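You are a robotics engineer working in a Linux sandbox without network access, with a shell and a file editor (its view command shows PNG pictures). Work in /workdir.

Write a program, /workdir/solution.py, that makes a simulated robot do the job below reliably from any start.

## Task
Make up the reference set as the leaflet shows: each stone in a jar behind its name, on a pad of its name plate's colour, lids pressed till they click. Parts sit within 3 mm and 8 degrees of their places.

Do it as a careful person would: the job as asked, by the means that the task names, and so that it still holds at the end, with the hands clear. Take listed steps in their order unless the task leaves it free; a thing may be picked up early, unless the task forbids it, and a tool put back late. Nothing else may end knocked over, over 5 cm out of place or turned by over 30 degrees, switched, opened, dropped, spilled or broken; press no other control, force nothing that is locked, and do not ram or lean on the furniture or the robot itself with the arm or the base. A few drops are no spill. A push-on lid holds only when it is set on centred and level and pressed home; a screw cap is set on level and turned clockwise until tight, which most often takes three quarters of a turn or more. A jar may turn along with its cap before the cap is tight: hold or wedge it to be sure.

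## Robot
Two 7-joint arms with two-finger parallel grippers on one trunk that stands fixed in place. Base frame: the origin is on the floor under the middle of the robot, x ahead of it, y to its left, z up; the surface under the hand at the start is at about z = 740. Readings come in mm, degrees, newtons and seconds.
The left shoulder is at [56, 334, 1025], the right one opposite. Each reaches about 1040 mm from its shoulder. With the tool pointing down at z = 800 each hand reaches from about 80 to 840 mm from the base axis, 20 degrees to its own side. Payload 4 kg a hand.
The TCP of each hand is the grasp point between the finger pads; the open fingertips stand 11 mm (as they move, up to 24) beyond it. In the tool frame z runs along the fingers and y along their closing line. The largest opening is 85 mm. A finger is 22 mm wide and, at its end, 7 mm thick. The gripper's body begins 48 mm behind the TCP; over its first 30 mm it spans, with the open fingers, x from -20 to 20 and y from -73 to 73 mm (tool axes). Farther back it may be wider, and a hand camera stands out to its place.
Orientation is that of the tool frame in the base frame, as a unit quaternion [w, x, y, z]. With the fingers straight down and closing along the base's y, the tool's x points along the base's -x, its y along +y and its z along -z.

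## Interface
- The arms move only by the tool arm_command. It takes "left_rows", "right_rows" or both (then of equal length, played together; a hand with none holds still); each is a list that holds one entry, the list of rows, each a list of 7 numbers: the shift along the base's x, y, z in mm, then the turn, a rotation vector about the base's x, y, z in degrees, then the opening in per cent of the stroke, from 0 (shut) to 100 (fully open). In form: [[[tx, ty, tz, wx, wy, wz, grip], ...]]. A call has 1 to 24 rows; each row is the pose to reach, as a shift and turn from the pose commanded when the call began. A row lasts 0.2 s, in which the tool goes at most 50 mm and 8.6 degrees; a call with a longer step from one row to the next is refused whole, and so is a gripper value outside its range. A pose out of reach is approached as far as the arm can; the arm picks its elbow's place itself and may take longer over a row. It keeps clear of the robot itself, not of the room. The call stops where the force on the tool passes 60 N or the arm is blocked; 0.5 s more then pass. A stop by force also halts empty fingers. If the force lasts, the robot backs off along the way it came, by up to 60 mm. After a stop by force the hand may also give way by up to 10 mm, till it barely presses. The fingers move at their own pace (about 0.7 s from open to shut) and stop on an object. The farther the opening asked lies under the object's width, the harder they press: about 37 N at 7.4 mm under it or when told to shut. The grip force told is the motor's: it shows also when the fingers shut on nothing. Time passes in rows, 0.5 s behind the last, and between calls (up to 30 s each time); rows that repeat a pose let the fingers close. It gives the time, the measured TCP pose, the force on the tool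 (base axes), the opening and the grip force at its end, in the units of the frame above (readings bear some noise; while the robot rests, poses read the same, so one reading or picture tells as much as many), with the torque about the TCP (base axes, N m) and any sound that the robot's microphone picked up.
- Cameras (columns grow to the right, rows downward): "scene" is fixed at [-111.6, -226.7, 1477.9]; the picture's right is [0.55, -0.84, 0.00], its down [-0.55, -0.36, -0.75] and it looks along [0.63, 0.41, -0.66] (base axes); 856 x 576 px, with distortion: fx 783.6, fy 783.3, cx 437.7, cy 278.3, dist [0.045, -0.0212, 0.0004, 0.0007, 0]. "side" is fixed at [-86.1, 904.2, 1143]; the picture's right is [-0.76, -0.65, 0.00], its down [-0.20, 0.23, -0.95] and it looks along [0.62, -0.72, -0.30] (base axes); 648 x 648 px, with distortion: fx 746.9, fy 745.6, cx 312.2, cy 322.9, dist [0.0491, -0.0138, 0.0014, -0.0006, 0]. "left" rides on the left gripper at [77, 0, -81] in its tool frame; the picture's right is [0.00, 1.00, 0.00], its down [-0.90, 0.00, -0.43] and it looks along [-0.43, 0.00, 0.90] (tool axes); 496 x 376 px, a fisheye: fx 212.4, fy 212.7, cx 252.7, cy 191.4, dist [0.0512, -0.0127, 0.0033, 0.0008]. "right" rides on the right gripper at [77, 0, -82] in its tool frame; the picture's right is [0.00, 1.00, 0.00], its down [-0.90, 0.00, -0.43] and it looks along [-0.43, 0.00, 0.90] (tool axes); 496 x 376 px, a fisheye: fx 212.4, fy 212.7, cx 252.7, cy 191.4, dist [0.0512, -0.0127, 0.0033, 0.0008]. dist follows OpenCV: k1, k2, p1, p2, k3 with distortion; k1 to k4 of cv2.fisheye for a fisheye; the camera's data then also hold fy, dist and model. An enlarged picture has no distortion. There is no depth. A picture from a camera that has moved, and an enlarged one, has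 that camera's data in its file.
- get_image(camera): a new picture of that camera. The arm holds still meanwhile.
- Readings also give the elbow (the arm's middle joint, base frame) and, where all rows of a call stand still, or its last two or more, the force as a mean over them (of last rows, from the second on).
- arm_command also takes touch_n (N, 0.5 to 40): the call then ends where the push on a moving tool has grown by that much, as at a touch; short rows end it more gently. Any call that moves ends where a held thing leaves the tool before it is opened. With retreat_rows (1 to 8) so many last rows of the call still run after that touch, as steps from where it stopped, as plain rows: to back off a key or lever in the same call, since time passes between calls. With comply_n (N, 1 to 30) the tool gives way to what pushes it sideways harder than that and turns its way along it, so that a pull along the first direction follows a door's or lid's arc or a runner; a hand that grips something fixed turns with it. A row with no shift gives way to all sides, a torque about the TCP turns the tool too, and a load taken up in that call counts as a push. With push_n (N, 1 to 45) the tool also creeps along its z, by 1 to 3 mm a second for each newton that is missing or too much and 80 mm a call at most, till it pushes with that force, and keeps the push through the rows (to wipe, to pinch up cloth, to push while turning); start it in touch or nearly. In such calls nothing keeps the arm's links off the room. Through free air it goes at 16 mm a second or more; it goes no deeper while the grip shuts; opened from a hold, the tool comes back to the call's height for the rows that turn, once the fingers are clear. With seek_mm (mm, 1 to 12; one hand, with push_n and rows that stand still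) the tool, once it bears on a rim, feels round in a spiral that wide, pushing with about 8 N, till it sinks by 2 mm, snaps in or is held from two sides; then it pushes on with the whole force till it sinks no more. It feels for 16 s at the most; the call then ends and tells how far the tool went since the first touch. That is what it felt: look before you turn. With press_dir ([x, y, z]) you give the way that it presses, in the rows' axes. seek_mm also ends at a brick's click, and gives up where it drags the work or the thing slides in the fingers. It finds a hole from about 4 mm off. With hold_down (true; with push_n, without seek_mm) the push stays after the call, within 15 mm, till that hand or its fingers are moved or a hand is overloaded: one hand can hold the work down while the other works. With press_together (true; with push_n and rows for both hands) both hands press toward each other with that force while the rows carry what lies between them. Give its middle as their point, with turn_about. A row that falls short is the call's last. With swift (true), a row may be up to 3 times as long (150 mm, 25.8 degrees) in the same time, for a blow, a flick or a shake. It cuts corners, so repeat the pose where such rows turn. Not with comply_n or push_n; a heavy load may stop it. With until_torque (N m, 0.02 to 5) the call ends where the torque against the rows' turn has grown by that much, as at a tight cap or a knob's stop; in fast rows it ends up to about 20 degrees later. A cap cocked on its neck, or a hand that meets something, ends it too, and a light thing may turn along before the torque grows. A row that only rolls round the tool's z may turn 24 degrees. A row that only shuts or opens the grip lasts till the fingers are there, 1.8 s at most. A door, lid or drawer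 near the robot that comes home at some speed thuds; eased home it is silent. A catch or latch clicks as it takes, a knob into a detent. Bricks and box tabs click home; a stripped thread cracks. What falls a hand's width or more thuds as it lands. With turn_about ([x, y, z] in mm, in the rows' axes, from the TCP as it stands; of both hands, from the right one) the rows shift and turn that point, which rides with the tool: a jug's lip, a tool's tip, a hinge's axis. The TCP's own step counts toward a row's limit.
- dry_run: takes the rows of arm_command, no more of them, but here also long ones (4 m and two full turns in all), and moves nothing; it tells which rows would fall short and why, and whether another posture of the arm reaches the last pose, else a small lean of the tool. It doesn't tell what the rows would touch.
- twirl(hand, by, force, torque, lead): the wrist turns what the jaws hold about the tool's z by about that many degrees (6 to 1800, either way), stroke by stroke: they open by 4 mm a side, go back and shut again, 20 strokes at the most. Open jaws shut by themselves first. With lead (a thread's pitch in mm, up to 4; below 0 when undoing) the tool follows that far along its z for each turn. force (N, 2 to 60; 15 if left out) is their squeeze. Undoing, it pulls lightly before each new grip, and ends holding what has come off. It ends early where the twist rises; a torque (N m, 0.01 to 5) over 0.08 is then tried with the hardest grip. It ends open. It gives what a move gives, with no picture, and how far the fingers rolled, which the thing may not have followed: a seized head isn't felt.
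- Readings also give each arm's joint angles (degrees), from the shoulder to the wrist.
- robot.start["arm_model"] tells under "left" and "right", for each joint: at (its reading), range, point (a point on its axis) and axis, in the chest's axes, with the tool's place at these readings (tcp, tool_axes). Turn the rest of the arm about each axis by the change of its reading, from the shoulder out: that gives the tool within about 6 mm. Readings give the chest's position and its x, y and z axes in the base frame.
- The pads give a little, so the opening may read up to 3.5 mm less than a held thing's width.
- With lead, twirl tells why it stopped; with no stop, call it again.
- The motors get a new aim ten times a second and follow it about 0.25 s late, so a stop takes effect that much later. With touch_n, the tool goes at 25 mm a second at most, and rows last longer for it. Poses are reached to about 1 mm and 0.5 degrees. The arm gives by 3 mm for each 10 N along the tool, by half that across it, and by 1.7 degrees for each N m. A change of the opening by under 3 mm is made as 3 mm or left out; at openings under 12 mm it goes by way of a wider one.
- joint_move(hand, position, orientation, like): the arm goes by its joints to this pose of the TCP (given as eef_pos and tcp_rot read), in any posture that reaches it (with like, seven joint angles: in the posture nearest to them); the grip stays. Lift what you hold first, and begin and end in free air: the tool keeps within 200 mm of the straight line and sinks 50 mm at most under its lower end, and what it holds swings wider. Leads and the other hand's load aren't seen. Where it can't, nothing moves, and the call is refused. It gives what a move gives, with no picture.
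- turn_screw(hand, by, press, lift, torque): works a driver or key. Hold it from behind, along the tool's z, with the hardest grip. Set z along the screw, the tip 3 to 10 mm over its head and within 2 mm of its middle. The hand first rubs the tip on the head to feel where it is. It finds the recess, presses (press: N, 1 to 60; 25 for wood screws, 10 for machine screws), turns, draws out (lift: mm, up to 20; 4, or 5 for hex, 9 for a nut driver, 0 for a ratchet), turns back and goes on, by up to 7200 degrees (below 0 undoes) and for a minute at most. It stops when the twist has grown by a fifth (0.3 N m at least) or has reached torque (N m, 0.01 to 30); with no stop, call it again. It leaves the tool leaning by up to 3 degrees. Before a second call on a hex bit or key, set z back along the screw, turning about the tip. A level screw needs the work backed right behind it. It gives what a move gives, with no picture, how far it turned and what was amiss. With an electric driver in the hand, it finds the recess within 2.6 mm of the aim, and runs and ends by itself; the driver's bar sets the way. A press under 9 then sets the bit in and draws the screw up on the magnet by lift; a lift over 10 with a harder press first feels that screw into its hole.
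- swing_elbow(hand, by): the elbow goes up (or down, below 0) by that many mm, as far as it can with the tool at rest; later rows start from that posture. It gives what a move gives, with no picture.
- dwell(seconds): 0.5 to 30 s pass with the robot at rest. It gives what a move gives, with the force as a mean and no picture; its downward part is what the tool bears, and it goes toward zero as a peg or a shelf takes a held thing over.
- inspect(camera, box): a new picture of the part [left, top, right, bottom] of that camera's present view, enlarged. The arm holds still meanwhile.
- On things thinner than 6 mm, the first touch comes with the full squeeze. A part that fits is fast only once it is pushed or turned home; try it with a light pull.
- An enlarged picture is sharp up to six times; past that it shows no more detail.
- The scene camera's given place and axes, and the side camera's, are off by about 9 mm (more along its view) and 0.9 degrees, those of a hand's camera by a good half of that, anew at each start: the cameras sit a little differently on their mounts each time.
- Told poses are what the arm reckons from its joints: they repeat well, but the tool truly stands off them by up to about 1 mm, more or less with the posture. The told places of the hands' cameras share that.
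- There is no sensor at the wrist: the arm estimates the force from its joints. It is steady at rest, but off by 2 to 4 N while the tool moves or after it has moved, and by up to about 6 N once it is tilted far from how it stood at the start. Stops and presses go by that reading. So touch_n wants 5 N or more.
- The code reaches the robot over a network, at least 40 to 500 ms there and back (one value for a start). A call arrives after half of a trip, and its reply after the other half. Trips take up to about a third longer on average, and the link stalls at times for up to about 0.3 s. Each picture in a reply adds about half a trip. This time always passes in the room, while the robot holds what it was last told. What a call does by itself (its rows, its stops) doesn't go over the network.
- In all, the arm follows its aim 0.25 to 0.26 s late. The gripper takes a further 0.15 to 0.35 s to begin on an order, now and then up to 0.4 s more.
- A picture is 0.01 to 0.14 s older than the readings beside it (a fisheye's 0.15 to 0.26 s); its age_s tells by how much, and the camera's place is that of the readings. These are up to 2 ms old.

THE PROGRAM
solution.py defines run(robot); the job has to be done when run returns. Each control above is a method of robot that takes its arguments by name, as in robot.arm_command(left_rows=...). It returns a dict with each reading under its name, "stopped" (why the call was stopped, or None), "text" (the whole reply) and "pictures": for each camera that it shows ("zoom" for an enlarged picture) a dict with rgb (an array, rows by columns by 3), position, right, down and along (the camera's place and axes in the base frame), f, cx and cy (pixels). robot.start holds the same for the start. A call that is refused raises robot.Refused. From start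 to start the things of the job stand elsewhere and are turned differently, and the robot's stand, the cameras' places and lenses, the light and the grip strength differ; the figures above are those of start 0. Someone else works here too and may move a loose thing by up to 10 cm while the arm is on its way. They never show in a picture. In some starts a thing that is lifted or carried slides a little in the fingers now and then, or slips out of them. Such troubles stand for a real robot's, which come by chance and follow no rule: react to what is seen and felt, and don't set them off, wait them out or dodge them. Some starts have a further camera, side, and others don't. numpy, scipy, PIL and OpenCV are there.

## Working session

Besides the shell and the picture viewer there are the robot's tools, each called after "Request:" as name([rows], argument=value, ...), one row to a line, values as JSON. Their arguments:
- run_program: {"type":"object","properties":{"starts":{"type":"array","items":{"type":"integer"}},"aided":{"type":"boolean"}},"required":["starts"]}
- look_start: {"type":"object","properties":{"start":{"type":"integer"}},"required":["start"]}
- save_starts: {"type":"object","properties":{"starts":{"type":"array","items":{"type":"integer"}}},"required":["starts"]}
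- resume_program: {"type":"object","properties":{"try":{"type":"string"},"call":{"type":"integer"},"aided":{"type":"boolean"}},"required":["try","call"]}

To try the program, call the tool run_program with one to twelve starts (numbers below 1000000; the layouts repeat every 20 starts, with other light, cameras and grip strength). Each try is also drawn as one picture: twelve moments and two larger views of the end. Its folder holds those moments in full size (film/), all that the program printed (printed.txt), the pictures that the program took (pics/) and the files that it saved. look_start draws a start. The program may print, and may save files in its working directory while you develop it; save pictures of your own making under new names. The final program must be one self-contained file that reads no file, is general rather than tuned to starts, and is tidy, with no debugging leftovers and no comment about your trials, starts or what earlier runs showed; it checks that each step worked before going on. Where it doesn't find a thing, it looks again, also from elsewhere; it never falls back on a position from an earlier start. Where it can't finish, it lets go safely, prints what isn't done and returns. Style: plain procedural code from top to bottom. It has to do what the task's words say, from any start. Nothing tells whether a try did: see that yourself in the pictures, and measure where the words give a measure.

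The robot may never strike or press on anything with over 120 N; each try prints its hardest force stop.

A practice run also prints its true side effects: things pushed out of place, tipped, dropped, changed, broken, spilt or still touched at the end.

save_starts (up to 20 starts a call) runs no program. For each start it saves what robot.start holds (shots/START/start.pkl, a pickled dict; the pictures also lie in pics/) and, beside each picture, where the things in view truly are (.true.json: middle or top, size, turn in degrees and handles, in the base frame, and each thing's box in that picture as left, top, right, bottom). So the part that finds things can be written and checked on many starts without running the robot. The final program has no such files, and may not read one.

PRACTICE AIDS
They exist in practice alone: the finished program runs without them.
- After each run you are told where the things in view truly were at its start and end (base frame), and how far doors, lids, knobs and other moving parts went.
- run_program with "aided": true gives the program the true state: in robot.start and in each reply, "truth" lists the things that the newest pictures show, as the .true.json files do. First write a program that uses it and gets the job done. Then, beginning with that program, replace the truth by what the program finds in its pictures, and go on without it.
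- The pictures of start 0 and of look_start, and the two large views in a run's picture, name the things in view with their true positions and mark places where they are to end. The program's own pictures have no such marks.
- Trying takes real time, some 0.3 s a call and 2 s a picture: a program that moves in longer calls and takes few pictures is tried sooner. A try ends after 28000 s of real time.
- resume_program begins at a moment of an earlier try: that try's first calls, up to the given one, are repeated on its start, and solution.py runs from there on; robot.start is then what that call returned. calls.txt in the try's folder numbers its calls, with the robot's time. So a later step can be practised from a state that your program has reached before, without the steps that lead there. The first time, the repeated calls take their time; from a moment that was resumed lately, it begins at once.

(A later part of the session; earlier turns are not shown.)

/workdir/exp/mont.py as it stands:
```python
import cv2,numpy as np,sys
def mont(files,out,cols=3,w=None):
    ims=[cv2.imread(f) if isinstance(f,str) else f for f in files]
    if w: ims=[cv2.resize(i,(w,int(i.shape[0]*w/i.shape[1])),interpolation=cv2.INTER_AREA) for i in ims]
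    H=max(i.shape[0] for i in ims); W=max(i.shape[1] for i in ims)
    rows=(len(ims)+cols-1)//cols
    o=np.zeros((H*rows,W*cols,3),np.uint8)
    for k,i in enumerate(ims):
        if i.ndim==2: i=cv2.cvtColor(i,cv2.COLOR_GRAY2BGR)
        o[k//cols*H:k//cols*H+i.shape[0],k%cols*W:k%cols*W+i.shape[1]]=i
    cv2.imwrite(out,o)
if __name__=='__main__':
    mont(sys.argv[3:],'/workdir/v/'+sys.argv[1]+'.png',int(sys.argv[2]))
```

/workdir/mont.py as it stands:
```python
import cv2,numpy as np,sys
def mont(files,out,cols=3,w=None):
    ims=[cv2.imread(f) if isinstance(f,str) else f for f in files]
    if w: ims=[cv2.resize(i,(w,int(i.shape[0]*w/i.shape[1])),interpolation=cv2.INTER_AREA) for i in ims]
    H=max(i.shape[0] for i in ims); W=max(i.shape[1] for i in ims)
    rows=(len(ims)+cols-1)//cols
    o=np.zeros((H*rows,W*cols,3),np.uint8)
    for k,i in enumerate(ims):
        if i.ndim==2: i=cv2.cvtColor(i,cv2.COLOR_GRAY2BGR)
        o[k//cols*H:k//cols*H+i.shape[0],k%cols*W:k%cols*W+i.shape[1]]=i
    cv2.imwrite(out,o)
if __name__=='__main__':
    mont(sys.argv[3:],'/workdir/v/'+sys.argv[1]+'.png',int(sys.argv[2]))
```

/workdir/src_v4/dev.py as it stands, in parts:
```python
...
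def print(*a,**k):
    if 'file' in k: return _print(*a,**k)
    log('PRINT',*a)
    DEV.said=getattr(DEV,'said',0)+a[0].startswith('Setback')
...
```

View /workdir/v/a.png

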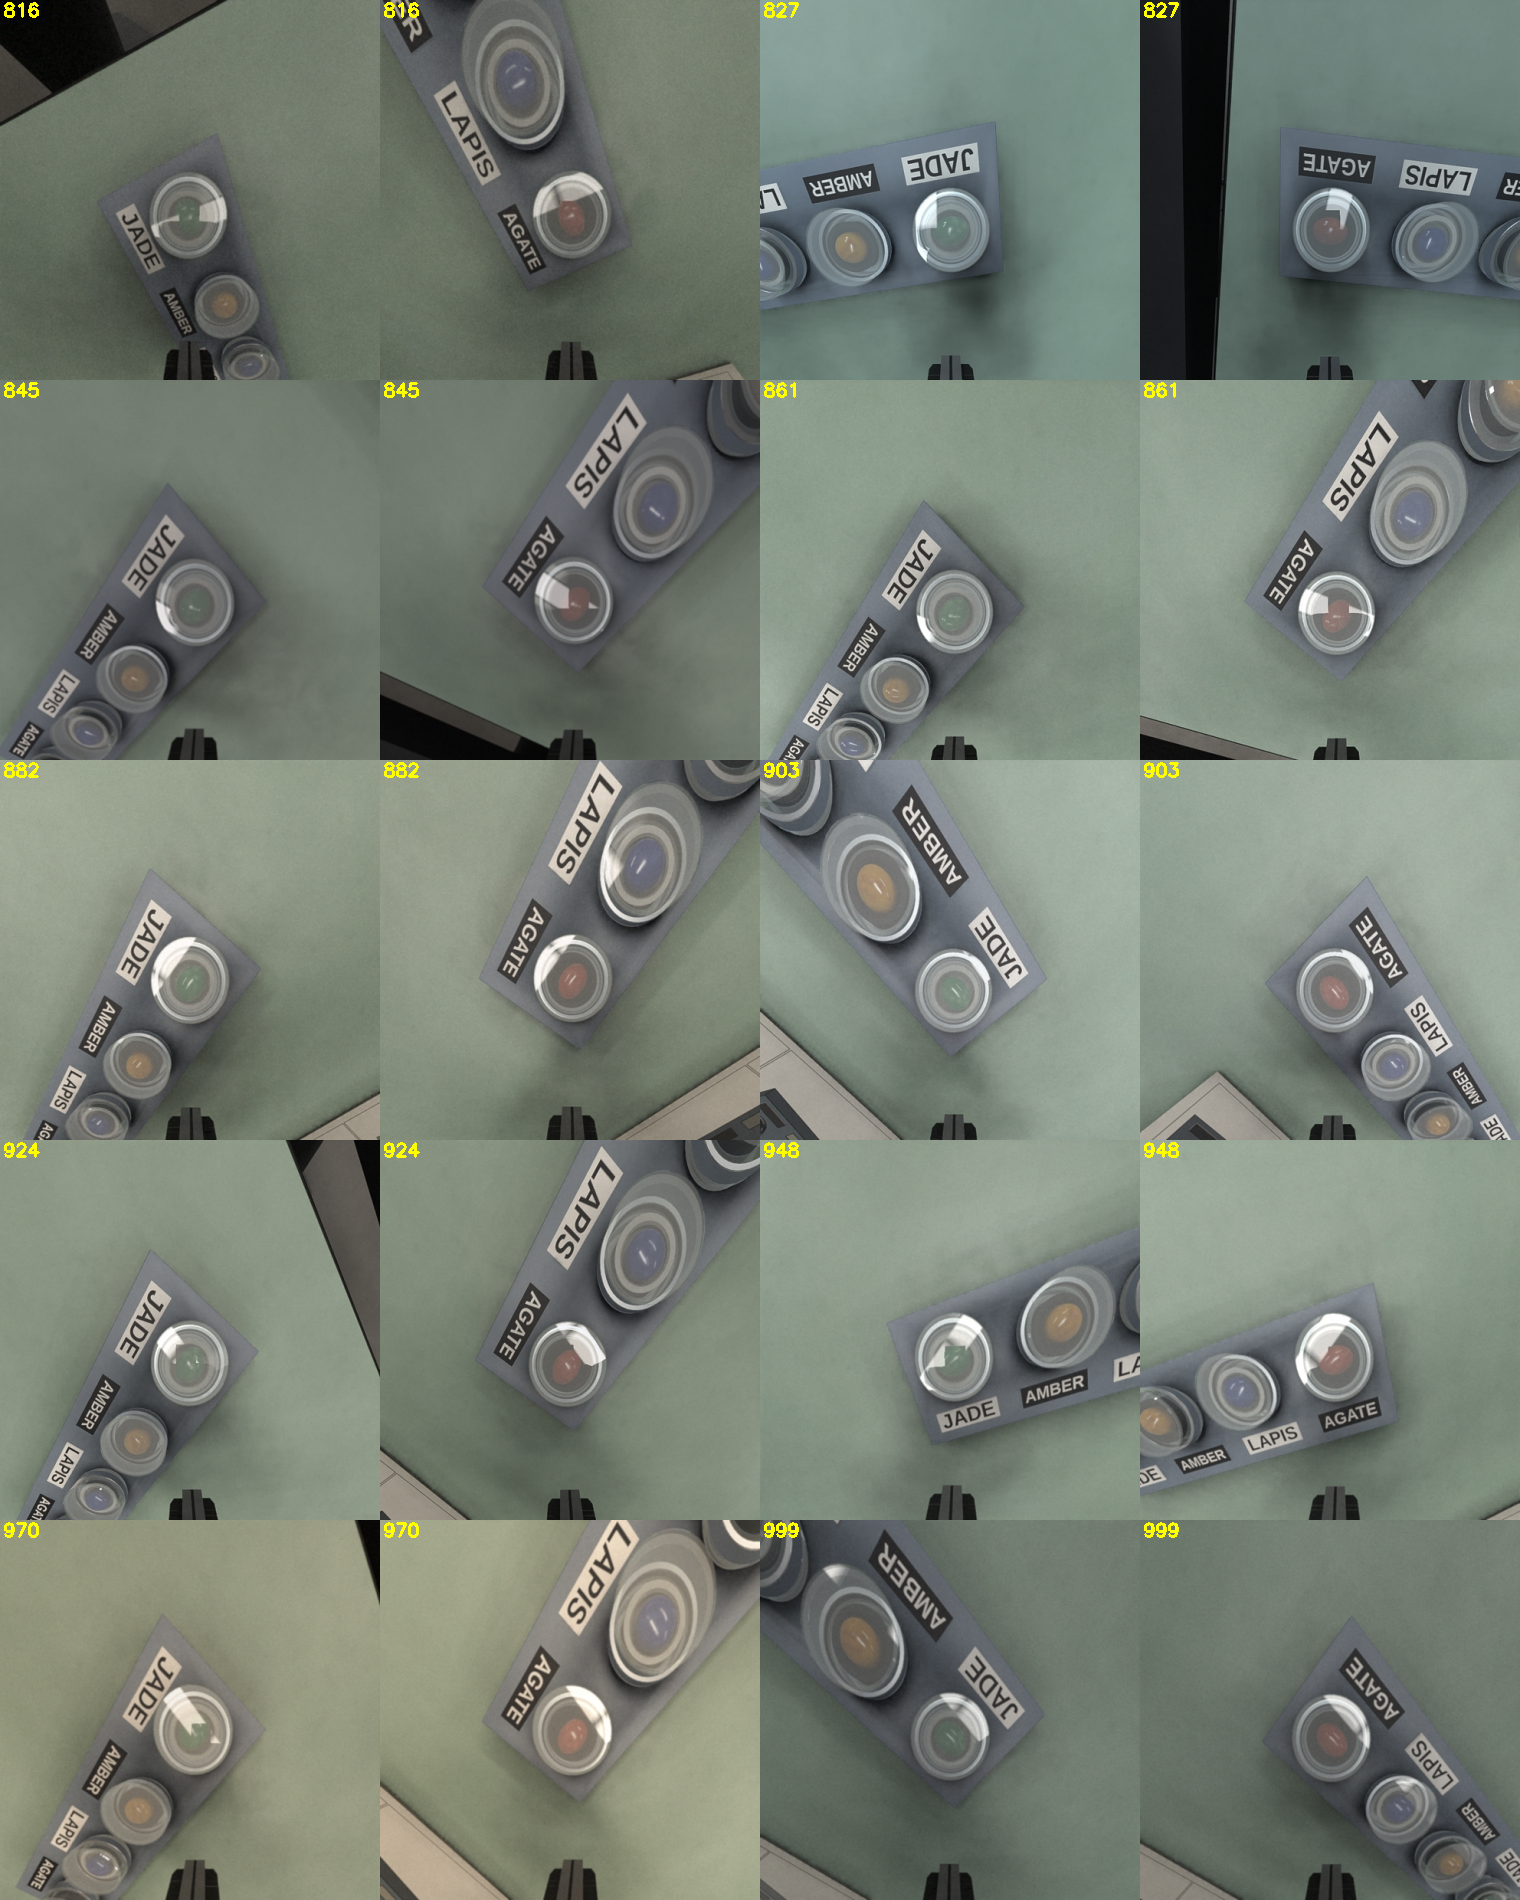

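Request:
run_program(starts=[1000,1026,1049,1071,1092,1113,1134,1155,1177,1198])

```text
start 1000: the program ran to its end; ended at 1001 s after 529 calls; force stops 0; side effects: none; picture: runs/055_start1000/film.png
truly, at the start (base frame, mm): jar holder middle [422.0, 216.0, 752.0], turned -122.0 degrees; gem jar middle [441.0, 443.0, 751.0], turned -95.0 degrees; jar pad middle [577.0, 220.0, 751.0], turned 5.0 degrees; jade stone middle [525.0, -59.0, 746.0], turned -58.0 degrees; gem jar middle [469.0, 545.0, 751.0], turned -93.0 degrees; jar pad middle [615.0, 357.0, 751.0], turned -90.0 degrees; amber stone middle [584.0, 145.0, 746.0], turned 90.0 degrees; gem jar middle [514.0, 413.0, 751.0], turned -88.0 degrees; jar pad middle [640.0, 138.0, 751.0], turned -22.0 degrees; lapis stone middle [430.0, 38.0, 745.0], turned -47.0 degrees; gem jar middle [577.0, 540.0, 751.0], turned -103.0 degrees; jar pad middle [573.0, 298.0, 751.0], turned -121.0 degrees; agate stone middle [470.0, -31.0, 746.0], turned 6.0 degrees; jar lid middle [400.0, -41.0, 752.0], turned -128.0 degrees; jar lid middle [680.0, -113.0, 752.0], turned -65.0 degrees; jar lid middle [588.0, -79.0, 752.0], turned -84.0 degrees
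truly, at the end (base frame, mm): jar holder middle [422.0, 216.0, 752.0], turned -122.0 degrees; gem jar middle [482.0, 295.0, 767.0], turned -116.0 degrees; jar pad middle [482.0, 295.0, 771.0], turned 155.0 degrees; jade stone middle [482.0, 296.0, 784.0], turned -122.0 degrees; gem jar middle [413.0, 183.0, 767.0], turned 95.0 degrees; jar pad middle [379.0, 127.0, 771.0], turned -97.0 degrees; amber stone middle [448.0, 238.0, 784.0], turned 59.0 degrees; gem jar middle [448.0, 238.0, 767.0], turned -95.0 degrees; jar pad middle [413.0, 183.0, 771.0], turned -162.0 degrees; lapis stone middle [413.0, 183.0, 783.0], turned 134.0 degrees; gem jar middle [379.0, 127.0, 767.0], turned 85.0 degrees; jar pad middle [448.0, 238.0, 771.0], turned -135.0 degrees; agate stone middle [379.0, 128.0, 784.0], turned -121.0 degrees; jar lid middle [413.0, 183.0, 784.0], turned -166.0 degrees; jar lid middle [448.0, 238.0, 784.0], turned 13.0 degrees; jar lid middle [379.0, 127.0, 784.0], turned -86.0 degrees
Setback: the fingers did not get a steady hold of the jar
Setback: the jar is not where it was seen
JADE: done
AMBER: done
LAPIS: done
AGATE: done

start 1026: the program ran to its end; ended at 718 s after 498 calls; force stops 0; side effects: none; picture: runs/055_start1026/film.png
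truly, at the start (base frame, mm): jar holder middle [380.0, 147.0, 752.0], turned -85.0 degrees; gem jar middle [535.0, 216.0, 751.0], turned -105.0 degrees; jar pad middle [615.0, 191.0, 751.0], turned -108.0 degrees; jade stone middle [624.0, -56.0, 746.0], turned 73.0 degrees; gem jar middle [358.0, 360.0, 751.0], turned -111.0 degrees; jar pad middle [659.0, 283.0, 751.0], turned -86.0 degrees; amber stone middle [368.0, -39.0, 746.0], turned -100.0 degrees; gem jar middle [568.0, 319.0, 751.0], turned -175.0 degrees; jar pad middle [628.0, 44.0, 751.0], turned -78.0 degrees; lapis stone middle [483.0, 43.0, 745.0], turned -77.0 degrees; gem jar middle [533.0, 399.0, 751.0], turned -81.0 degrees; jar pad middle [536.0, 110.0, 751.0], turned -147.0 degrees; agate stone middle [435.0, -73.0, 746.0], turned 10.0 degrees; jar lid middle [493.0, -204.0, 752.0], turned -87.0 degrees; jar lid middle [626.0, -199.0, 752.0], turned -87.0 degrees; jar lid middle [609.0, -134.0, 752.0], turned -91.0 degrees
truly, at the end (base frame, mm): jar holder middle [283.0, 143.0, 752.0], turned -81.0 degrees; gem jar middle [288.0, 178.0, 767.0], turned -96.0 degrees; jar pad middle [277.0, 241.0, 771.0], turned -72.0 degrees; jade stone middle [277.0, 242.0, 784.0], turned 100.0 degrees; gem jar middle [278.0, 241.0, 767.0], turned -102.0 degrees; jar pad middle [288.0, 177.0, 771.0], turned -68.0 degrees; amber stone middle [288.0, 178.0, 784.0], turned -80.0 degrees; gem jar middle [298.0, 112.0, 767.0], turned -176.0 degrees; jar pad middle [298.0, 113.0, 771.0], turned -116.0 degrees; lapis stone middle [299.0, 112.0, 783.0], turned 179.0 degrees; gem jar middle [309.0, 47.0, 767.0], turned -172.0 degrees; jar pad middle [308.0, 47.0, 771.0], turned 172.0 degrees; agate stone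 middle [308.0, 47.0, 784.0], turned 99.0 degrees; jar lid middle [309.0, 47.0, 784.0], turned -88.0 degrees; jar lid middle [278.0, 241.0, 784.0], turned -8.0 degrees; jar lid middle [288.0, 178.0, 784.0], turned -42.0 degrees
JADE: done
AMBER: done
LAPIS: done
AGATE: done

start 1049: the program ran to its end; ended at 745 s after 506 calls; force stops 0; side effects: none; picture: runs/055_start1049/film.png
truly, at the start (base frame, mm): jar holder middle [490.0, 65.0, 752.0], turned -103.0 degrees; gem jar middle [464.0, 269.0, 751.0], turned -96.0 degrees; jar pad middle [632.0, 112.0, 751.0], turned -77.0 degrees; jade stone middle [555.0, -190.0, 746.0], turned 160.0 degrees; gem jar middle [395.0, 356.0, 751.0], turned -116.0 degrees; jar pad middle [633.0, 210.0, 751.0], turned -84.0 degrees; amber stone middle [459.0, -115.0, 746.0], turned -109.0 degrees; gem jar middle [583.0, 272.0, 751.0], turned -104.0 degrees; jar pad middle [618.0, 2.0, 751.0], turned -93.0 degrees; lapis stone middle [542.0, -112.0, 745.0], turned -22.0 degrees; gem jar middle [506.0, 352.0, 751.0], turned -62.0 degrees; jar pad middle [603.0, 55.0, 751.0], turned -79.0 degrees; agate stone middle [401.0, -135.0, 746.0], turned -20.0 degrees; jar lid middle [424.0, -207.0, 752.0], turned -77.0 degrees; jar lid middle [495.0, -287.0, 752.0], turned -156.0 degrees; jar lid middle [723.0, -142.0, 752.0], turned -97.0 degrees
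truly, at the end (base frame, mm): jar holder middle [490.0, 65.0, 752.0], turned -103.0 degrees; gem jar middle [523.0, 159.0, 767.0], turned -110.0 degrees; jar pad middle [523.0, 159.0, 771.0], turned -92.0 degrees; jade stone middle [522.0, 159.0, 784.0], turned 75.0 degrees; gem jar middle [478.0, -33.0, 767.0], turned -120.0 degrees; jar pad middle [508.0, 95.0, 771.0], turned -88.0 degrees; amber stone middle [508.0, 95.0, 784.0], turned -102.0 degrees; gem jar middle [508.0, 95.0, 767.0], turned -97.0 degrees; jar pad middle [492.0, 30.0, 771.0], turned -179.0 degrees; lapis stone middle [494.0, 30.0, 783.0], turned -118.0 degrees; gem jar middle [492.0, 30.0, 767.0], turned -65.0 degrees; jar pad middle [477.0, -33.0, 771.0], turned -93.0 degrees; agate stone middle [477.0, -33.0, 784.0], turned 76.0 degrees; jar lid middle [478.0, -33.0, 784.0], turned -80.0 degrees; jar lid middle [508.0, 95.0, 784.0], turned -70.0 degrees; jar lid middle [492.0, 30.0, 784.0], turned -161.0 degrees
JADE: done
AMBER: done
LAPIS: done
AGATE: done

start 1071: the program ran to its end; ended at 759 s after 508 calls; force stops 0; side effects: none; picture: runs/055_start1071/film.png
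truly, at the start (base frame, mm): jar holder middle [413.0, 92.0, 752.0], turned -162.0 degrees; gem jar middle [470.0, 270.0, 751.0], turned -92.0 degrees; jar pad middle [616.0, 171.0, 751.0], turned -89.0 degrees; jade stone middle [576.0, -113.0, 746.0], turned -113.0 degrees; gem jar middle [361.0, 335.0, 751.0], turned -56.0 degrees; jar pad middle [608.0, 240.0, 751.0], turned -20.0 degrees; amber stone middle [465.0, -51.0, 746.0], turned -47.0 degrees; gem jar middle [536.0, 277.0, 751.0], turned -78.0 degrees; jar pad middle [534.0, -55.0, 751.0], turned -125.0 degrees; lapis stone middle [629.0, -86.0, 745.0], turned -17.0 degrees; gem jar middle [556.0, 429.0, 751.0], turned -62.0 degrees; jar pad middle [617.0, 31.0, 751.0], turned -80.0 degrees; agate stone middle [420.0, -84.0, 746.0], turned -96.0 degrees; jar lid middle [413.0, -215.0, 752.0], turned -53.0 degrees; jar lid middle [515.0, -225.0, 752.0], turned -100.0 degrees; jar lid middle [685.0, -134.0, 752.0], turned -105.0 degrees
truly, at the end (base frame, mm): jar holder middle [413.0, 92.0, 752.0], turned -162.0 degrees; gem jar middle [511.0, 112.0, 767.0], turned -135.0 degrees; jar pad middle [511.0, 112.0, 771.0], turned 160.0 degrees; jade stone middle [511.0, 112.0, 784.0], turned -162.0 degrees; gem jar middle [385.0, 73.0, 767.0], turned 142.0 degrees; jar pad middle [448.0, 93.0, 771.0], turned -45.0 degrees; amber stone middle [449.0, 92.0, 784.0], turned -163.0 degrees; gem jar middle [448.0, 92.0, 767.0], turned -101.0 degrees; jar pad middle [385.0, 72.0, 771.0], turned 94.0 degrees; lapis stone middle [385.0, 73.0, 783.0], turned 118.0 degrees; gem jar middle [322.0, 51.0, 767.0], turned -64.0 degrees; jar pad middle [322.0, 51.0, 771.0], turned 18.0 degrees; agate stone middle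 [322.0, 51.0, 784.0], turned 17.0 degrees; jar lid middle [385.0, 73.0, 784.0], turned -156.0 degrees; jar lid middle [322.0, 51.0, 784.0], turned -102.0 degrees; jar lid middle [511.0, 112.0, 784.0], turned -58.0 degrees
Setback: the fingers did not get a steady hold of the amber
JADE: done
AMBER: done
LAPIS: done
AGATE: done

start 1092: the program ran to its end; ended at 794 s after 538 calls; force stops 0; side effects: none; picture: runs/055_start1092/film.png
truly, at the start (base frame, mm): jar holder middle [453.0, 204.0, 752.0], turned -20.0 degrees; gem jar middle [449.0, 343.0, 751.0], turned -99.0 degrees; jar pad middle [663.0, 219.0, 751.0], turned -86.0 degrees; jade stone middle [487.0, 26.0, 746.0], turned -145.0 degrees; gem jar middle [546.0, 371.0, 751.0], turned -104.0 degrees; jar pad middle [666.0, 290.0, 751.0], turned -86.0 degrees; amber stone middle [533.0, 81.0, 746.0], turned -105.0 degrees; gem jar middle [637.0, 372.0, 751.0], turned -81.0 degrees; jar pad middle [668.0, 57.0, 751.0], turned -64.0 degrees; lapis stone middle [581.0, -25.0, 745.0], turned -9.0 degrees; gem jar middle [609.0, 508.0, 751.0], turned -64.0 degrees; jar pad middle [679.0, 162.0, 751.0], turned -88.0 degrees; agate stone middle [532.0, -57.0, 746.0], turned 10.0 degrees; jar lid middle [459.0, -43.0, 752.0], turned -55.0 degrees; jar lid middle [627.0, -158.0, 752.0], turned -14.0 degrees; jar lid middle [729.0, -79.0, 752.0], turned -73.0 degrees
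truly, at the end (base frame, mm): jar holder middle [454.0, 204.0, 752.0], turned -20.0 degrees; gem jar middle [364.0, 248.0, 767.0], turned -78.0 degrees; jar pad middle [364.0, 249.0, 771.0], turned -33.0 degrees; jade stone middle [364.0, 248.0, 784.0], turned 160.0 degrees; gem jar middle [426.0, 225.0, 767.0], turned -94.0 degrees; jar pad middle [426.0, 225.0, 771.0], turned -83.0 degrees; amber stone middle [426.0, 225.0, 784.0], turned -20.0 degrees; gem jar middle [488.0, 202.0, 767.0], turned 178.0 degrees; jar pad middle [488.0, 201.0, 771.0], turned -161.0 degrees; lapis stone middle [488.0, 201.0, 783.0], turned -135.0 degrees; gem jar middle [550.0, 179.0, 767.0], turned -85.0 degrees; jar pad middle [549.0, 179.0, 771.0], turned -109.0 degrees; agate stone middle [550.0, 178.0, 784.0], turned 159.0 degrees; jar lid middle [550.0, 179.0, 784.0], turned -25.0 degrees; jar lid middle [364.0, 248.0, 784.0], turned 176.0 degrees; jar lid middle [426.0, 225.0, 784.0], turned -74.0 degrees
Setback: the fingers did not get a steady hold of the jar
Setback: the jar is not where it was seen
JADE: done
AMBER: done
LAPIS: done
AGATE: done

start 1113: the program ran to its end; ended at 943 s after 574 calls; force stops 0; side effects: none; picture: runs/055_start1113/film.png
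truly, at the start (base frame, mm): jar holder middle [444.0, 146.0, 752.0], turned -81.0 degrees; gem jar middle [460.0, 329.0, 751.0], turned -94.0 degrees; jar pad middle [548.0, 152.0, 751.0], turned -120.0 degrees; jade stone middle [621.0, -12.0, 746.0], turned -132.0 degrees; gem jar middle [393.0, 376.0, 751.0], turned -77.0 degrees; jar pad middle [635.0, 202.0, 751.0], turned -78.0 degrees; amber stone middle [427.0, -33.0, 746.0], turned 145.0 degrees; gem jar middle [565.0, 255.0, 751.0], turned -66.0 degrees; jar pad middle [576.0, 82.0, 751.0], turned -92.0 degrees; lapis stone middle [575.0, 27.0, 745.0], turned -25.0 degrees; gem jar middle [607.0, 432.0, 751.0], turned -51.0 degrees; jar pad middle [643.0, 128.0, 751.0], turned 87.0 degrees; agate stone middle [476.0, -121.0, 746.0], turned -33.0 degrees; jar lid middle [497.0, -235.0, 752.0], turned -54.0 degrees; jar lid middle [570.0, -195.0, 752.0], turned -90.0 degrees; jar lid middle [677.0, -155.0, 752.0], turned -120.0 degrees
truly, at the end (base frame, mm): jar holder middle [444.0, 146.0, 752.0], turned -81.0 degrees; gem jar middle [439.0, 245.0, 767.0], turned -106.0 degrees; jar pad middle [438.0, 245.0, 771.0], turned -132.0 degrees; jade stone middle [440.0, 245.0, 784.0], turned -82.0 degrees; gem jar middle [459.0, 115.0, 767.0], turned -120.0 degrees; jar pad middle [449.0, 181.0, 771.0], turned -56.0 degrees; amber stone middle [449.0, 181.0, 784.0], turned 99.0 degrees; gem jar middle [449.0, 180.0, 767.0], turned -57.0 degrees; jar pad middle [460.0, 115.0, 771.0], turned 43.0 degrees; lapis stone middle [460.0, 115.0, 783.0], turned -137.0 degrees; gem jar middle [470.0, 50.0, 767.0], turned -111.0 degrees; jar pad middle [469.0, 50.0, 771.0], turned 88.0 degrees; agate stone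 middle [470.0, 51.0, 784.0], turned -81.0 degrees; jar lid middle [470.0, 50.0, 784.0], turned -55.0 degrees; jar lid middle [439.0, 245.0, 784.0], turned -101.0 degrees; jar lid middle [449.0, 180.0, 784.0], turned -101.0 degrees
Setback: the fingers did not get a steady hold of the jar
Setback: the jar is not where it was seen
Setback: the left hand was stopped: stopped in row 4 (left hand): the held thing left the tool; the commanded pose is now the measured one
JADE: done
AMBER: done
LAPIS: done
AGATE: done

start 1134: the program ran to its end; ended at 679 s after 489 calls; force stops 0; side effects: none; picture: runs/055_start1134/film.png
truly, at the start (base frame, mm): jar holder middle [397.0, 163.0, 752.0], turned -10.0 degrees; gem jar middle [474.0, 297.0, 751.0], turned -105.0 degrees; jar pad middle [645.0, 162.0, 751.0], turned -97.0 degrees; jade stone middle [475.0, 1.0, 746.0], turned -89.0 degrees; gem jar middle [387.0, 377.0, 751.0], turned -103.0 degrees; jar pad middle [587.0, 243.0, 751.0], turned -110.0 degrees; amber stone middle [529.0, 20.0, 746.0], turned -98.0 degrees; gem jar middle [660.0, 307.0, 751.0], turned -107.0 degrees; jar pad middle [594.0, 37.0, 751.0], turned -132.0 degrees; lapis stone middle [600.0, -22.0, 745.0], turned -20.0 degrees; gem jar middle [492.0, 448.0, 751.0], turned -103.0 degrees; jar pad middle [584.0, 130.0, 751.0], turned -120.0 degrees; agate stone middle [364.0, -95.0, 746.0], turned 22.0 degrees; jar lid middle [416.0, -183.0, 752.0], turned -107.0 degrees; jar lid middle [485.0, -187.0, 752.0], turned -92.0 degrees; jar lid middle [561.0, -181.0, 752.0], turned -123.0 degrees
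truly, at the end (base frame, mm): jar holder middle [397.0, 163.0, 752.0], turned -10.0 degrees; gem jar middle [302.0, 190.0, 767.0], turned -24.0 degrees; jar pad middle [302.0, 189.0, 771.0], turned -4.0 degrees; jade stone middle [302.0, 189.0, 784.0], turned -9.0 degrees; gem jar middle [366.0, 179.0, 767.0], turned -63.0 degrees; jar pad middle [366.0, 178.0, 771.0], turned -79.0 degrees; amber stone middle [367.0, 179.0, 784.0], turned -10.0 degrees; gem jar middle [432.0, 167.0, 767.0], turned 154.0 degrees; jar pad middle [432.0, 167.0, 771.0], turned 148.0 degrees; lapis stone middle [433.0, 168.0, 783.0], turned -154.0 degrees; gem jar middle [497.0, 156.0, 767.0], turned -102.0 degrees; jar pad middle [497.0, 155.0, 771.0], turned -121.0 degrees; agate stone middle [497.0, 155.0, 784.0], turned 170.0 degrees; jar lid middle [302.0, 190.0, 784.0], turned -147.0 degrees; jar lid middle [432.0, 167.0, 784.0], turned 169.0 degrees; jar lid middle [497.0, 156.0, 784.0], turned 177.0 degrees
JADE: done
AMBER: done
LAPIS: done
AGATE: done

start 1155: the program ran to its end; ended at 714 s after 537 calls; force stops 0; side effects: none; picture: runs/055_start1155/film.png
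truly, at the start (base frame, mm): jar holder middle [408.0, 165.0, 752.0], turned 91.0 degrees; gem jar middle [425.0, 377.0, 751.0], turned 155.0 degrees; jar pad middle [510.0, 305.0, 751.0], turned -53.0 degrees; jade stone middle [553.0, -113.0, 746.0], turned -133.0 degrees; gem jar middle [452.0, 460.0, 751.0], turned -125.0 degrees; jar pad middle [638.0, 229.0, 751.0], turned -94.0 degrees; amber stone middle [491.0, -34.0, 746.0], turned -118.0 degrees; gem jar middle [619.0, 370.0, 751.0], turned -118.0 degrees; jar pad middle [537.0, 176.0, 751.0], turned -75.0 degrees; lapis stone middle [660.0, 36.0, 745.0], turned -34.0 degrees; gem jar middle [544.0, 495.0, 751.0], turned -70.0 degrees; jar pad middle [640.0, 152.0, 751.0], turned -77.0 degrees; agate stone middle [498.0, -96.0, 746.0], turned 55.0 degrees; jar lid middle [416.0, -64.0, 752.0], turned -105.0 degrees; jar lid middle [639.0, -174.0, 752.0], turned -1.0 degrees; jar lid middle [615.0, -100.0, 752.0], turned -56.0 degrees
truly, at the end (base frame, mm): jar holder middle [408.0, 165.0, 752.0], turned 91.0 degrees; gem jar middle [400.0, 67.0, 767.0], turned -23.0 degrees; jar pad middle [400.0, 67.0, 771.0], turned 38.0 degrees; jade stone middle [400.0, 66.0, 784.0], turned -88.0 degrees; gem jar middle [398.0, 198.0, 767.0], turned 136.0 degrees; jar pad middle [397.0, 264.0, 771.0], turned -96.0 degrees; amber stone middle [399.0, 133.0, 784.0], turned -91.0 degrees; gem jar middle [399.0, 133.0, 767.0], turned 73.0 degrees; jar pad middle [398.0, 197.0, 771.0], turned -162.0 degrees; lapis stone middle [398.0, 198.0, 783.0], turned 15.0 degrees; gem jar middle [397.0, 264.0, 767.0], turned -69.0 degrees; jar pad middle [399.0, 132.0, 771.0], turned 102.0 degrees; agate stone middle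 [396.0, 264.0, 784.0], turned 91.0 degrees; jar lid middle [398.0, 198.0, 784.0], turned -104.0 degrees; jar lid middle [400.0, 67.0, 784.0], turned -99.0 degrees; jar lid middle [397.0, 264.0, 784.0], turned -55.0 degrees
JADE: done
AMBER: done
LAPIS: done
AGATE: done

start 1177: the program ran to its end; ended at 886 s after 612 calls; force stops 0; side effects: none; picture: runs/055_start1177/film.png
truly, at the start (base frame, mm): jar holder middle [465.0, 115.0, 752.0], turned 179.0 degrees; gem jar middle [559.0, 252.0, 751.0], turned -84.0 degrees; jar pad middle [659.0, 235.0, 751.0], turned 152.0 degrees; jade stone middle [609.0, 28.0, 746.0], turned -119.0 degrees; gem jar middle [533.0, 371.0, 751.0], turned -63.0 degrees; jar pad middle [654.0, 290.0, 751.0], turned -99.0 degrees; amber stone middle [510.0, -7.0, 746.0], turned -95.0 degrees; gem jar middle [658.0, 358.0, 751.0], turned -135.0 degrees; jar pad middle [651.0, 85.0, 751.0], turned -102.0 degrees; lapis stone middle [577.0, -46.0, 745.0], turned 47.0 degrees; gem jar middle [660.0, 489.0, 751.0], turned -58.0 degrees; jar pad middle [639.0, 145.0, 751.0], turned -109.0 degrees; agate stone middle [489.0, 29.0, 746.0], turned -5.0 degrees; jar lid middle [421.0, -83.0, 752.0], turned -120.0 degrees; jar lid middle [562.0, -151.0, 752.0], turned -65.0 degrees; jar lid middle [652.0, -76.0, 752.0], turned -108.0 degrees
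truly, at the end (base frame, mm): jar holder middle [466.0, 115.0, 752.0], turned 179.0 degrees; gem jar middle [565.0, 102.0, 767.0], turned -125.0 degrees; jar pad middle [432.0, 104.0, 771.0], turned -38.0 degrees; jade stone middle [564.0, 103.0, 784.0], turned 180.0 degrees; gem jar middle [499.0, 103.0, 767.0], turned -93.0 degrees; jar pad middle [367.0, 106.0, 771.0], turned -107.0 degrees; amber stone middle [499.0, 103.0, 784.0], turned -179.0 degrees; gem jar middle [433.0, 105.0, 767.0], turned 53.0 degrees; jar pad middle [564.0, 103.0, 771.0], turned -150.0 degrees; lapis stone middle [432.0, 104.0, 783.0], turned -116.0 degrees; gem jar middle [367.0, 106.0, 767.0], turned 69.0 degrees; jar pad middle [498.0, 103.0, 771.0], turned -134.0 degrees; agate stone middle [367.0, 106.0, 784.0], turned -1.0 degrees; jar lid middle [499.0, 103.0, 784.0], turned -131.0 degrees; jar lid middle [367.0, 106.0, 784.0], turned -56.0 degrees; jar lid middle [433.0, 105.0, 784.0], turned 21.0 degrees
Setback: the left hand was stopped: stopped in row 12 (left hand): the held thing left the tool; the commanded pose is now the measured one
Setback: the fingers did not get a steady hold of the jar
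Setback: the fingers did not get a steady hold of the jar
JADE: done
AMBER: done
LAPIS: done
AGATE: done

start 1198: the program ran to its end; ended at 809 s after 581 calls; force stops 0; side effects: none; picture: runs/055_start1198/film.png
truly, at the start (base frame, mm): jar holder middle [450.0, 80.0, 752.0], turned 84.0 degrees; gem jar middle [591.0, 212.0, 751.0], turned -95.0 degrees; jar pad middle [585.0, 127.0, 751.0], turned -86.0 degrees; jade stone middle [475.0, -116.0, 746.0], turned -139.0 degrees; gem jar middle [537.0, 295.0, 751.0], turned -113.0 degrees; jar pad middle [665.0, 155.0, 751.0], turned 91.0 degrees; amber stone middle [516.0, -98.0, 746.0], turned -93.0 degrees; gem jar middle [660.0, 278.0, 751.0], turned -81.0 degrees; jar pad middle [583.0, -88.0, 751.0], turned -97.0 degrees; lapis stone middle [687.0, -98.0, 745.0], turned -45.0 degrees; gem jar middle [713.0, 381.0, 751.0], turned -127.0 degrees; jar pad middle [688.0, 67.0, 751.0], turned -146.0 degrees; agate stone middle [529.0, -205.0, 746.0], turned -63.0 degrees; jar lid middle [544.0, -287.0, 752.0], turned -91.0 degrees; jar lid middle [616.0, -271.0, 752.0], turned -76.0 degrees; jar lid middle [748.0, -180.0, 752.0], turned -75.0 degrees
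truly, at the end (base frame, mm): jar holder middle [449.0, 80.0, 752.0], turned 84.0 degrees; gem jar middle [430.0, -17.0, 767.0], turned 78.0 degrees; jar pad middle [443.0, 113.0, 771.0], turned -165.0 degrees; jade stone middle [430.0, -16.0, 784.0], turned -95.0 degrees; gem jar middle [437.0, 49.0, 767.0], turned -97.0 degrees; jar pad middle [437.0, 49.0, 771.0], turned -89.0 degrees; amber stone middle [437.0, 49.0, 784.0], turned -95.0 degrees; gem jar middle [443.0, 113.0, 767.0], turned 2.0 degrees; jar pad middle [430.0, -17.0, 771.0], turned 1.0 degrees; lapis stone middle [442.0, 114.0, 783.0], turned -169.0 degrees; gem jar middle [450.0, 179.0, 767.0], turned -136.0 degrees; jar pad middle [450.0, 178.0, 771.0], turned -146.0 degrees; agate stone middle [450.0, 179.0, 784.0], turned 83.0 degrees; jar lid middle [430.0, -17.0, 784.0], turned -107.0 degrees; jar lid middle [437.0, 49.0, 784.0], turned -75.0 degrees; jar lid middle [443.0, 113.0, 784.0], turned -121.0 degrees
Setback: the jar is not where it was seen
Setback: the amber is no longer in the hand
JADE: done
AMBER: done
LAPIS: done
AGATE: done
```

```bash
cd /workdir; cmp solution.py final_v4.py && cmp solution.py runs/055_start1198/solution.py && cmp solution.py runs/054_start816/solution.py && echo same; grep -n -E "open\(|pickle|truth|start [0-9]|TODO|import os" solution.py; python3 - <<'EOF'
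import numpy as np,glob,cv2,sys
D={1000:((422,216,-122),[(482,296,-122),(448,238,59),(413,183,0),(379,128,-121)],[(482,295),(413,183),(379,127),(448,238)]),
1026:((283,143,-81),[(277,242,100),(288,178,-80),(299,112,0),(308,47,99)],[(288,178),(277,241),(278,241),(288,177),(298,112),(298,113),(309,47),(308,47)]),
1049:((490,65,-103),[(522,159,75),(508,95,-102),(494,30,0),(477,-33,76)],[(523,159),(478,-33),(508,95),(492,30),(477,-33)]),
1071:((413,92,-162),[(511,112,-162),(449,92,-163),(385,73,0),(322,51,17)],[(511,112),(385,73),(448,93),(448,92),(385,72),(322,51)]),
1092:((454,204,-20),[(364,248,160),(426,225,-20),(488,201,0),(550,178,159)],[(364,248),(364,249),(426,225),(488,202),(488,201),(550,179),(549,179)]),
1113:((444,146,-81),[(440,245,-82),(449,181,99),(460,115,0),(470,51,-81)],[(439,245),(438,245),(459,115),(449,181),(449,180),(460,115),(470,50),(469,50)]),
1134:((397,163,-10),[(302,189,-9),(367,179,-10),(433,168,0),(497,155,170)],[(302,190),(302,189),(366,179),(366,178),(432,167),(497,156),(497,155)]),
1155:((408,165,91),[(400,66,-88),(399,133,-91),(398,198,0),(396,264,91)],[(400,67),(398,198),(397,264),(399,133),(398,197),(399,132)]),
1177:((466,115,179),[(564,103,180),(499,103,-179),(432,104,0),(367,106,-1)],[(565,102),(432,104),(499,103),(367,106),(433,105),(564,103),(498,103)]),
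1198:((449,80,84),[(430,-16,-95),(437,49,-95),(442,114,0),(450,179,83)],[(430,-17),(443,113),(437,49),(450,179),(450,178)])}
for s,(h,S,O) in D.items():
    c,n=np.cos(np.radians(h[2])),np.sin(np.radians(h[2])); P=np.array([[h[0]+x*c-10*n,h[1]+x*n+10*c] for x in (-99,-33,33,99)])
    print(s,'stones',[round(float(np.hypot(*(P[k]-S[k][:2]))),1) for k in range(4)],'yaw',[(S[k][2]-h[2]+90)%180-90 for k in (0,1,3)],'jars/pads max',round(max(np.linalg.norm(P-o,axis=1).min() for o in O),1))
sys.path.insert(0,'.')
from mont import mont
ims=[]
for s in D:
    F=sorted((int(f.split('/')[-1].split('_')[0]),f) for f in glob.glob(f'runs/055_start{s}/pics/*_zoom.png'))
    for n,f in (F[-8],F[-2]):
        im=cv2.imread(f); k=300/max(im.shape[:2]); im=cv2.resize(im,None,fx=k,fy=k,interpolation=cv2.INTER_AREA); cv2.putText(im,str(s),(3,16),0,.6,(0,255,255),2); ims.append(im)
mont(ims,'v/a.png',4)
EOF
```

```text
same
1000 stones [1.6, 0.7, 0.3, 1.6] yaw [0, 1, 1] jars/pads max 1.0
1026 stones [0.5, 0.9, 1.0, 0.4] yaw [1, 1, 0] jars/pads max 1.5
1049 stones [0.2, 0.8, 1.8, 0.9] yaw [-2, 1, -1] jars/pads max 1.0
1071 stones [1.3, 1.7, 0.8, 0.9] yaw [0, -1, -1] jars/pads max 1.3
1092 stones [0.8, 0.5, 1.2, 1.6] yaw [0, 0, -1] jars/pads max 1.8
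1113 stones [1.6, 0.9, 1.0, 1.4] yaw [-1, 0, 0] jars/pads max 1.0
1134 stones [1.3, 0.9, 2.0, 1.0] yaw [1, 0, 0] jars/pads max 1.3
1155 stones [0.3, 1.2, 0.6, 0.3] yaw [1, -2, 0] jars/pads max 1.2
1177 stones [0.9, 1.4, 1.8, 0.7] yaw [1, 2, 0] jars/pads max 1.8
1198 stones [1.9, 1.6, 0.5, 0.8] yaw [1, 1, -1] jars/pads max 1.6
```

View /workdir/v/a.png

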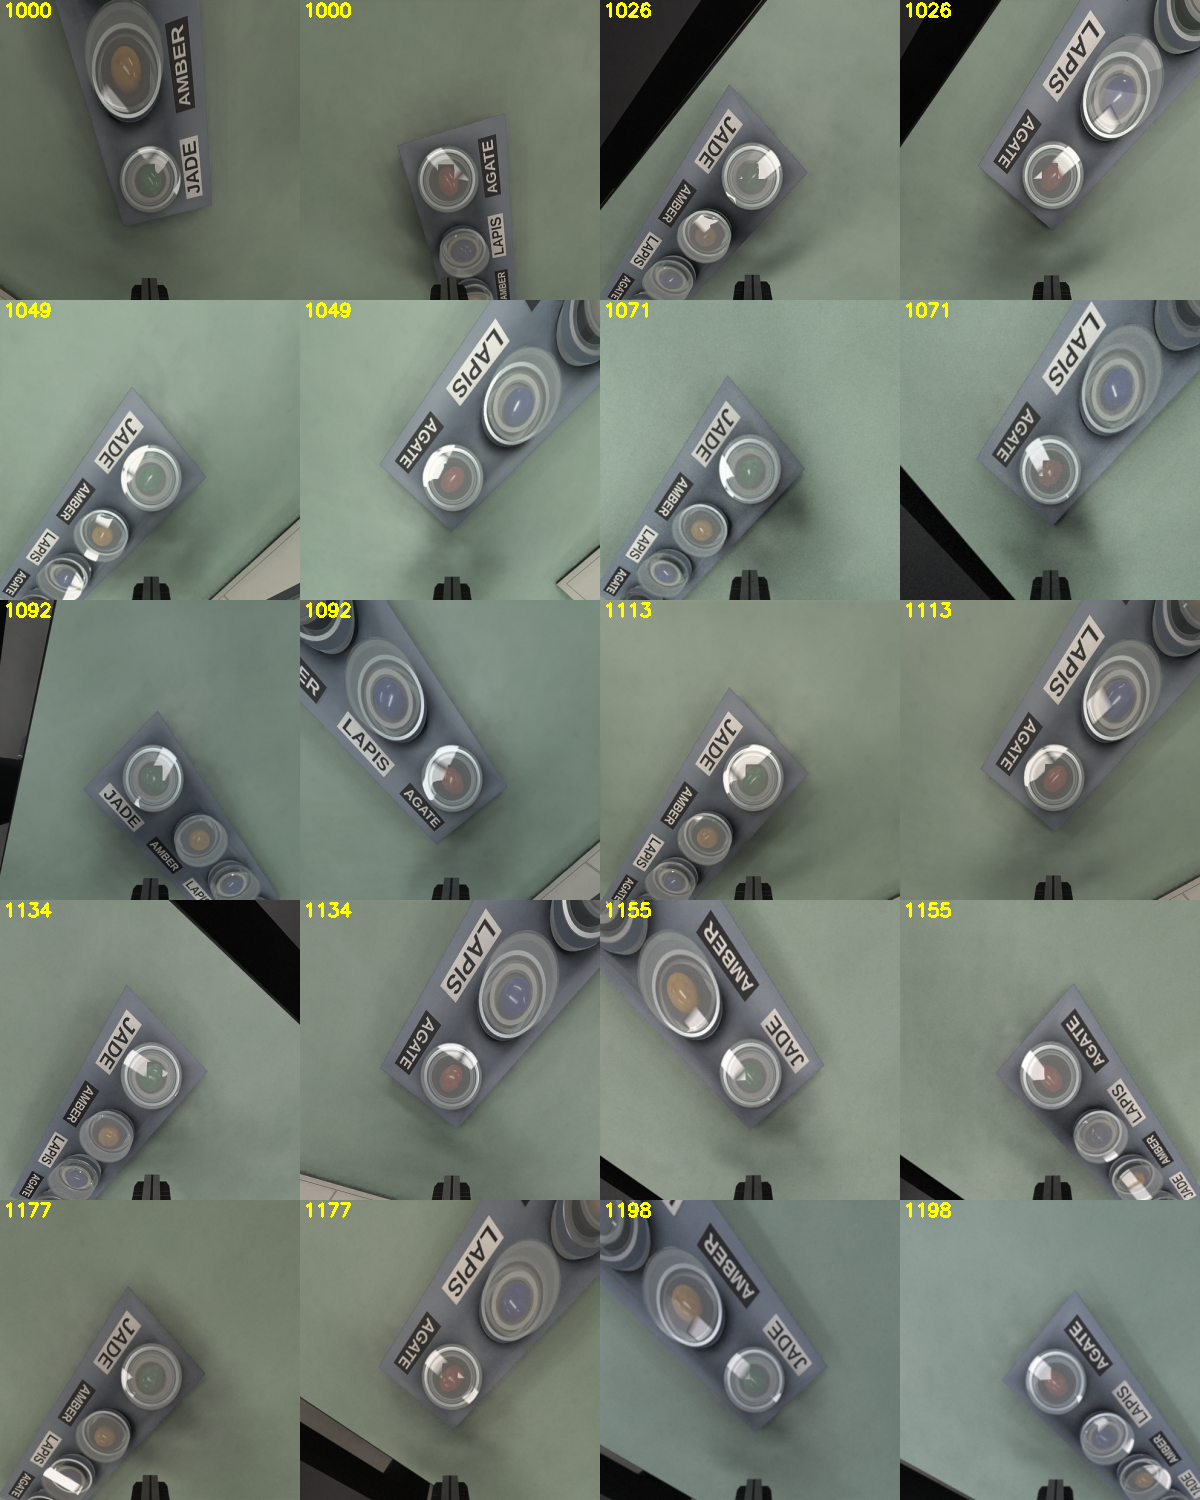

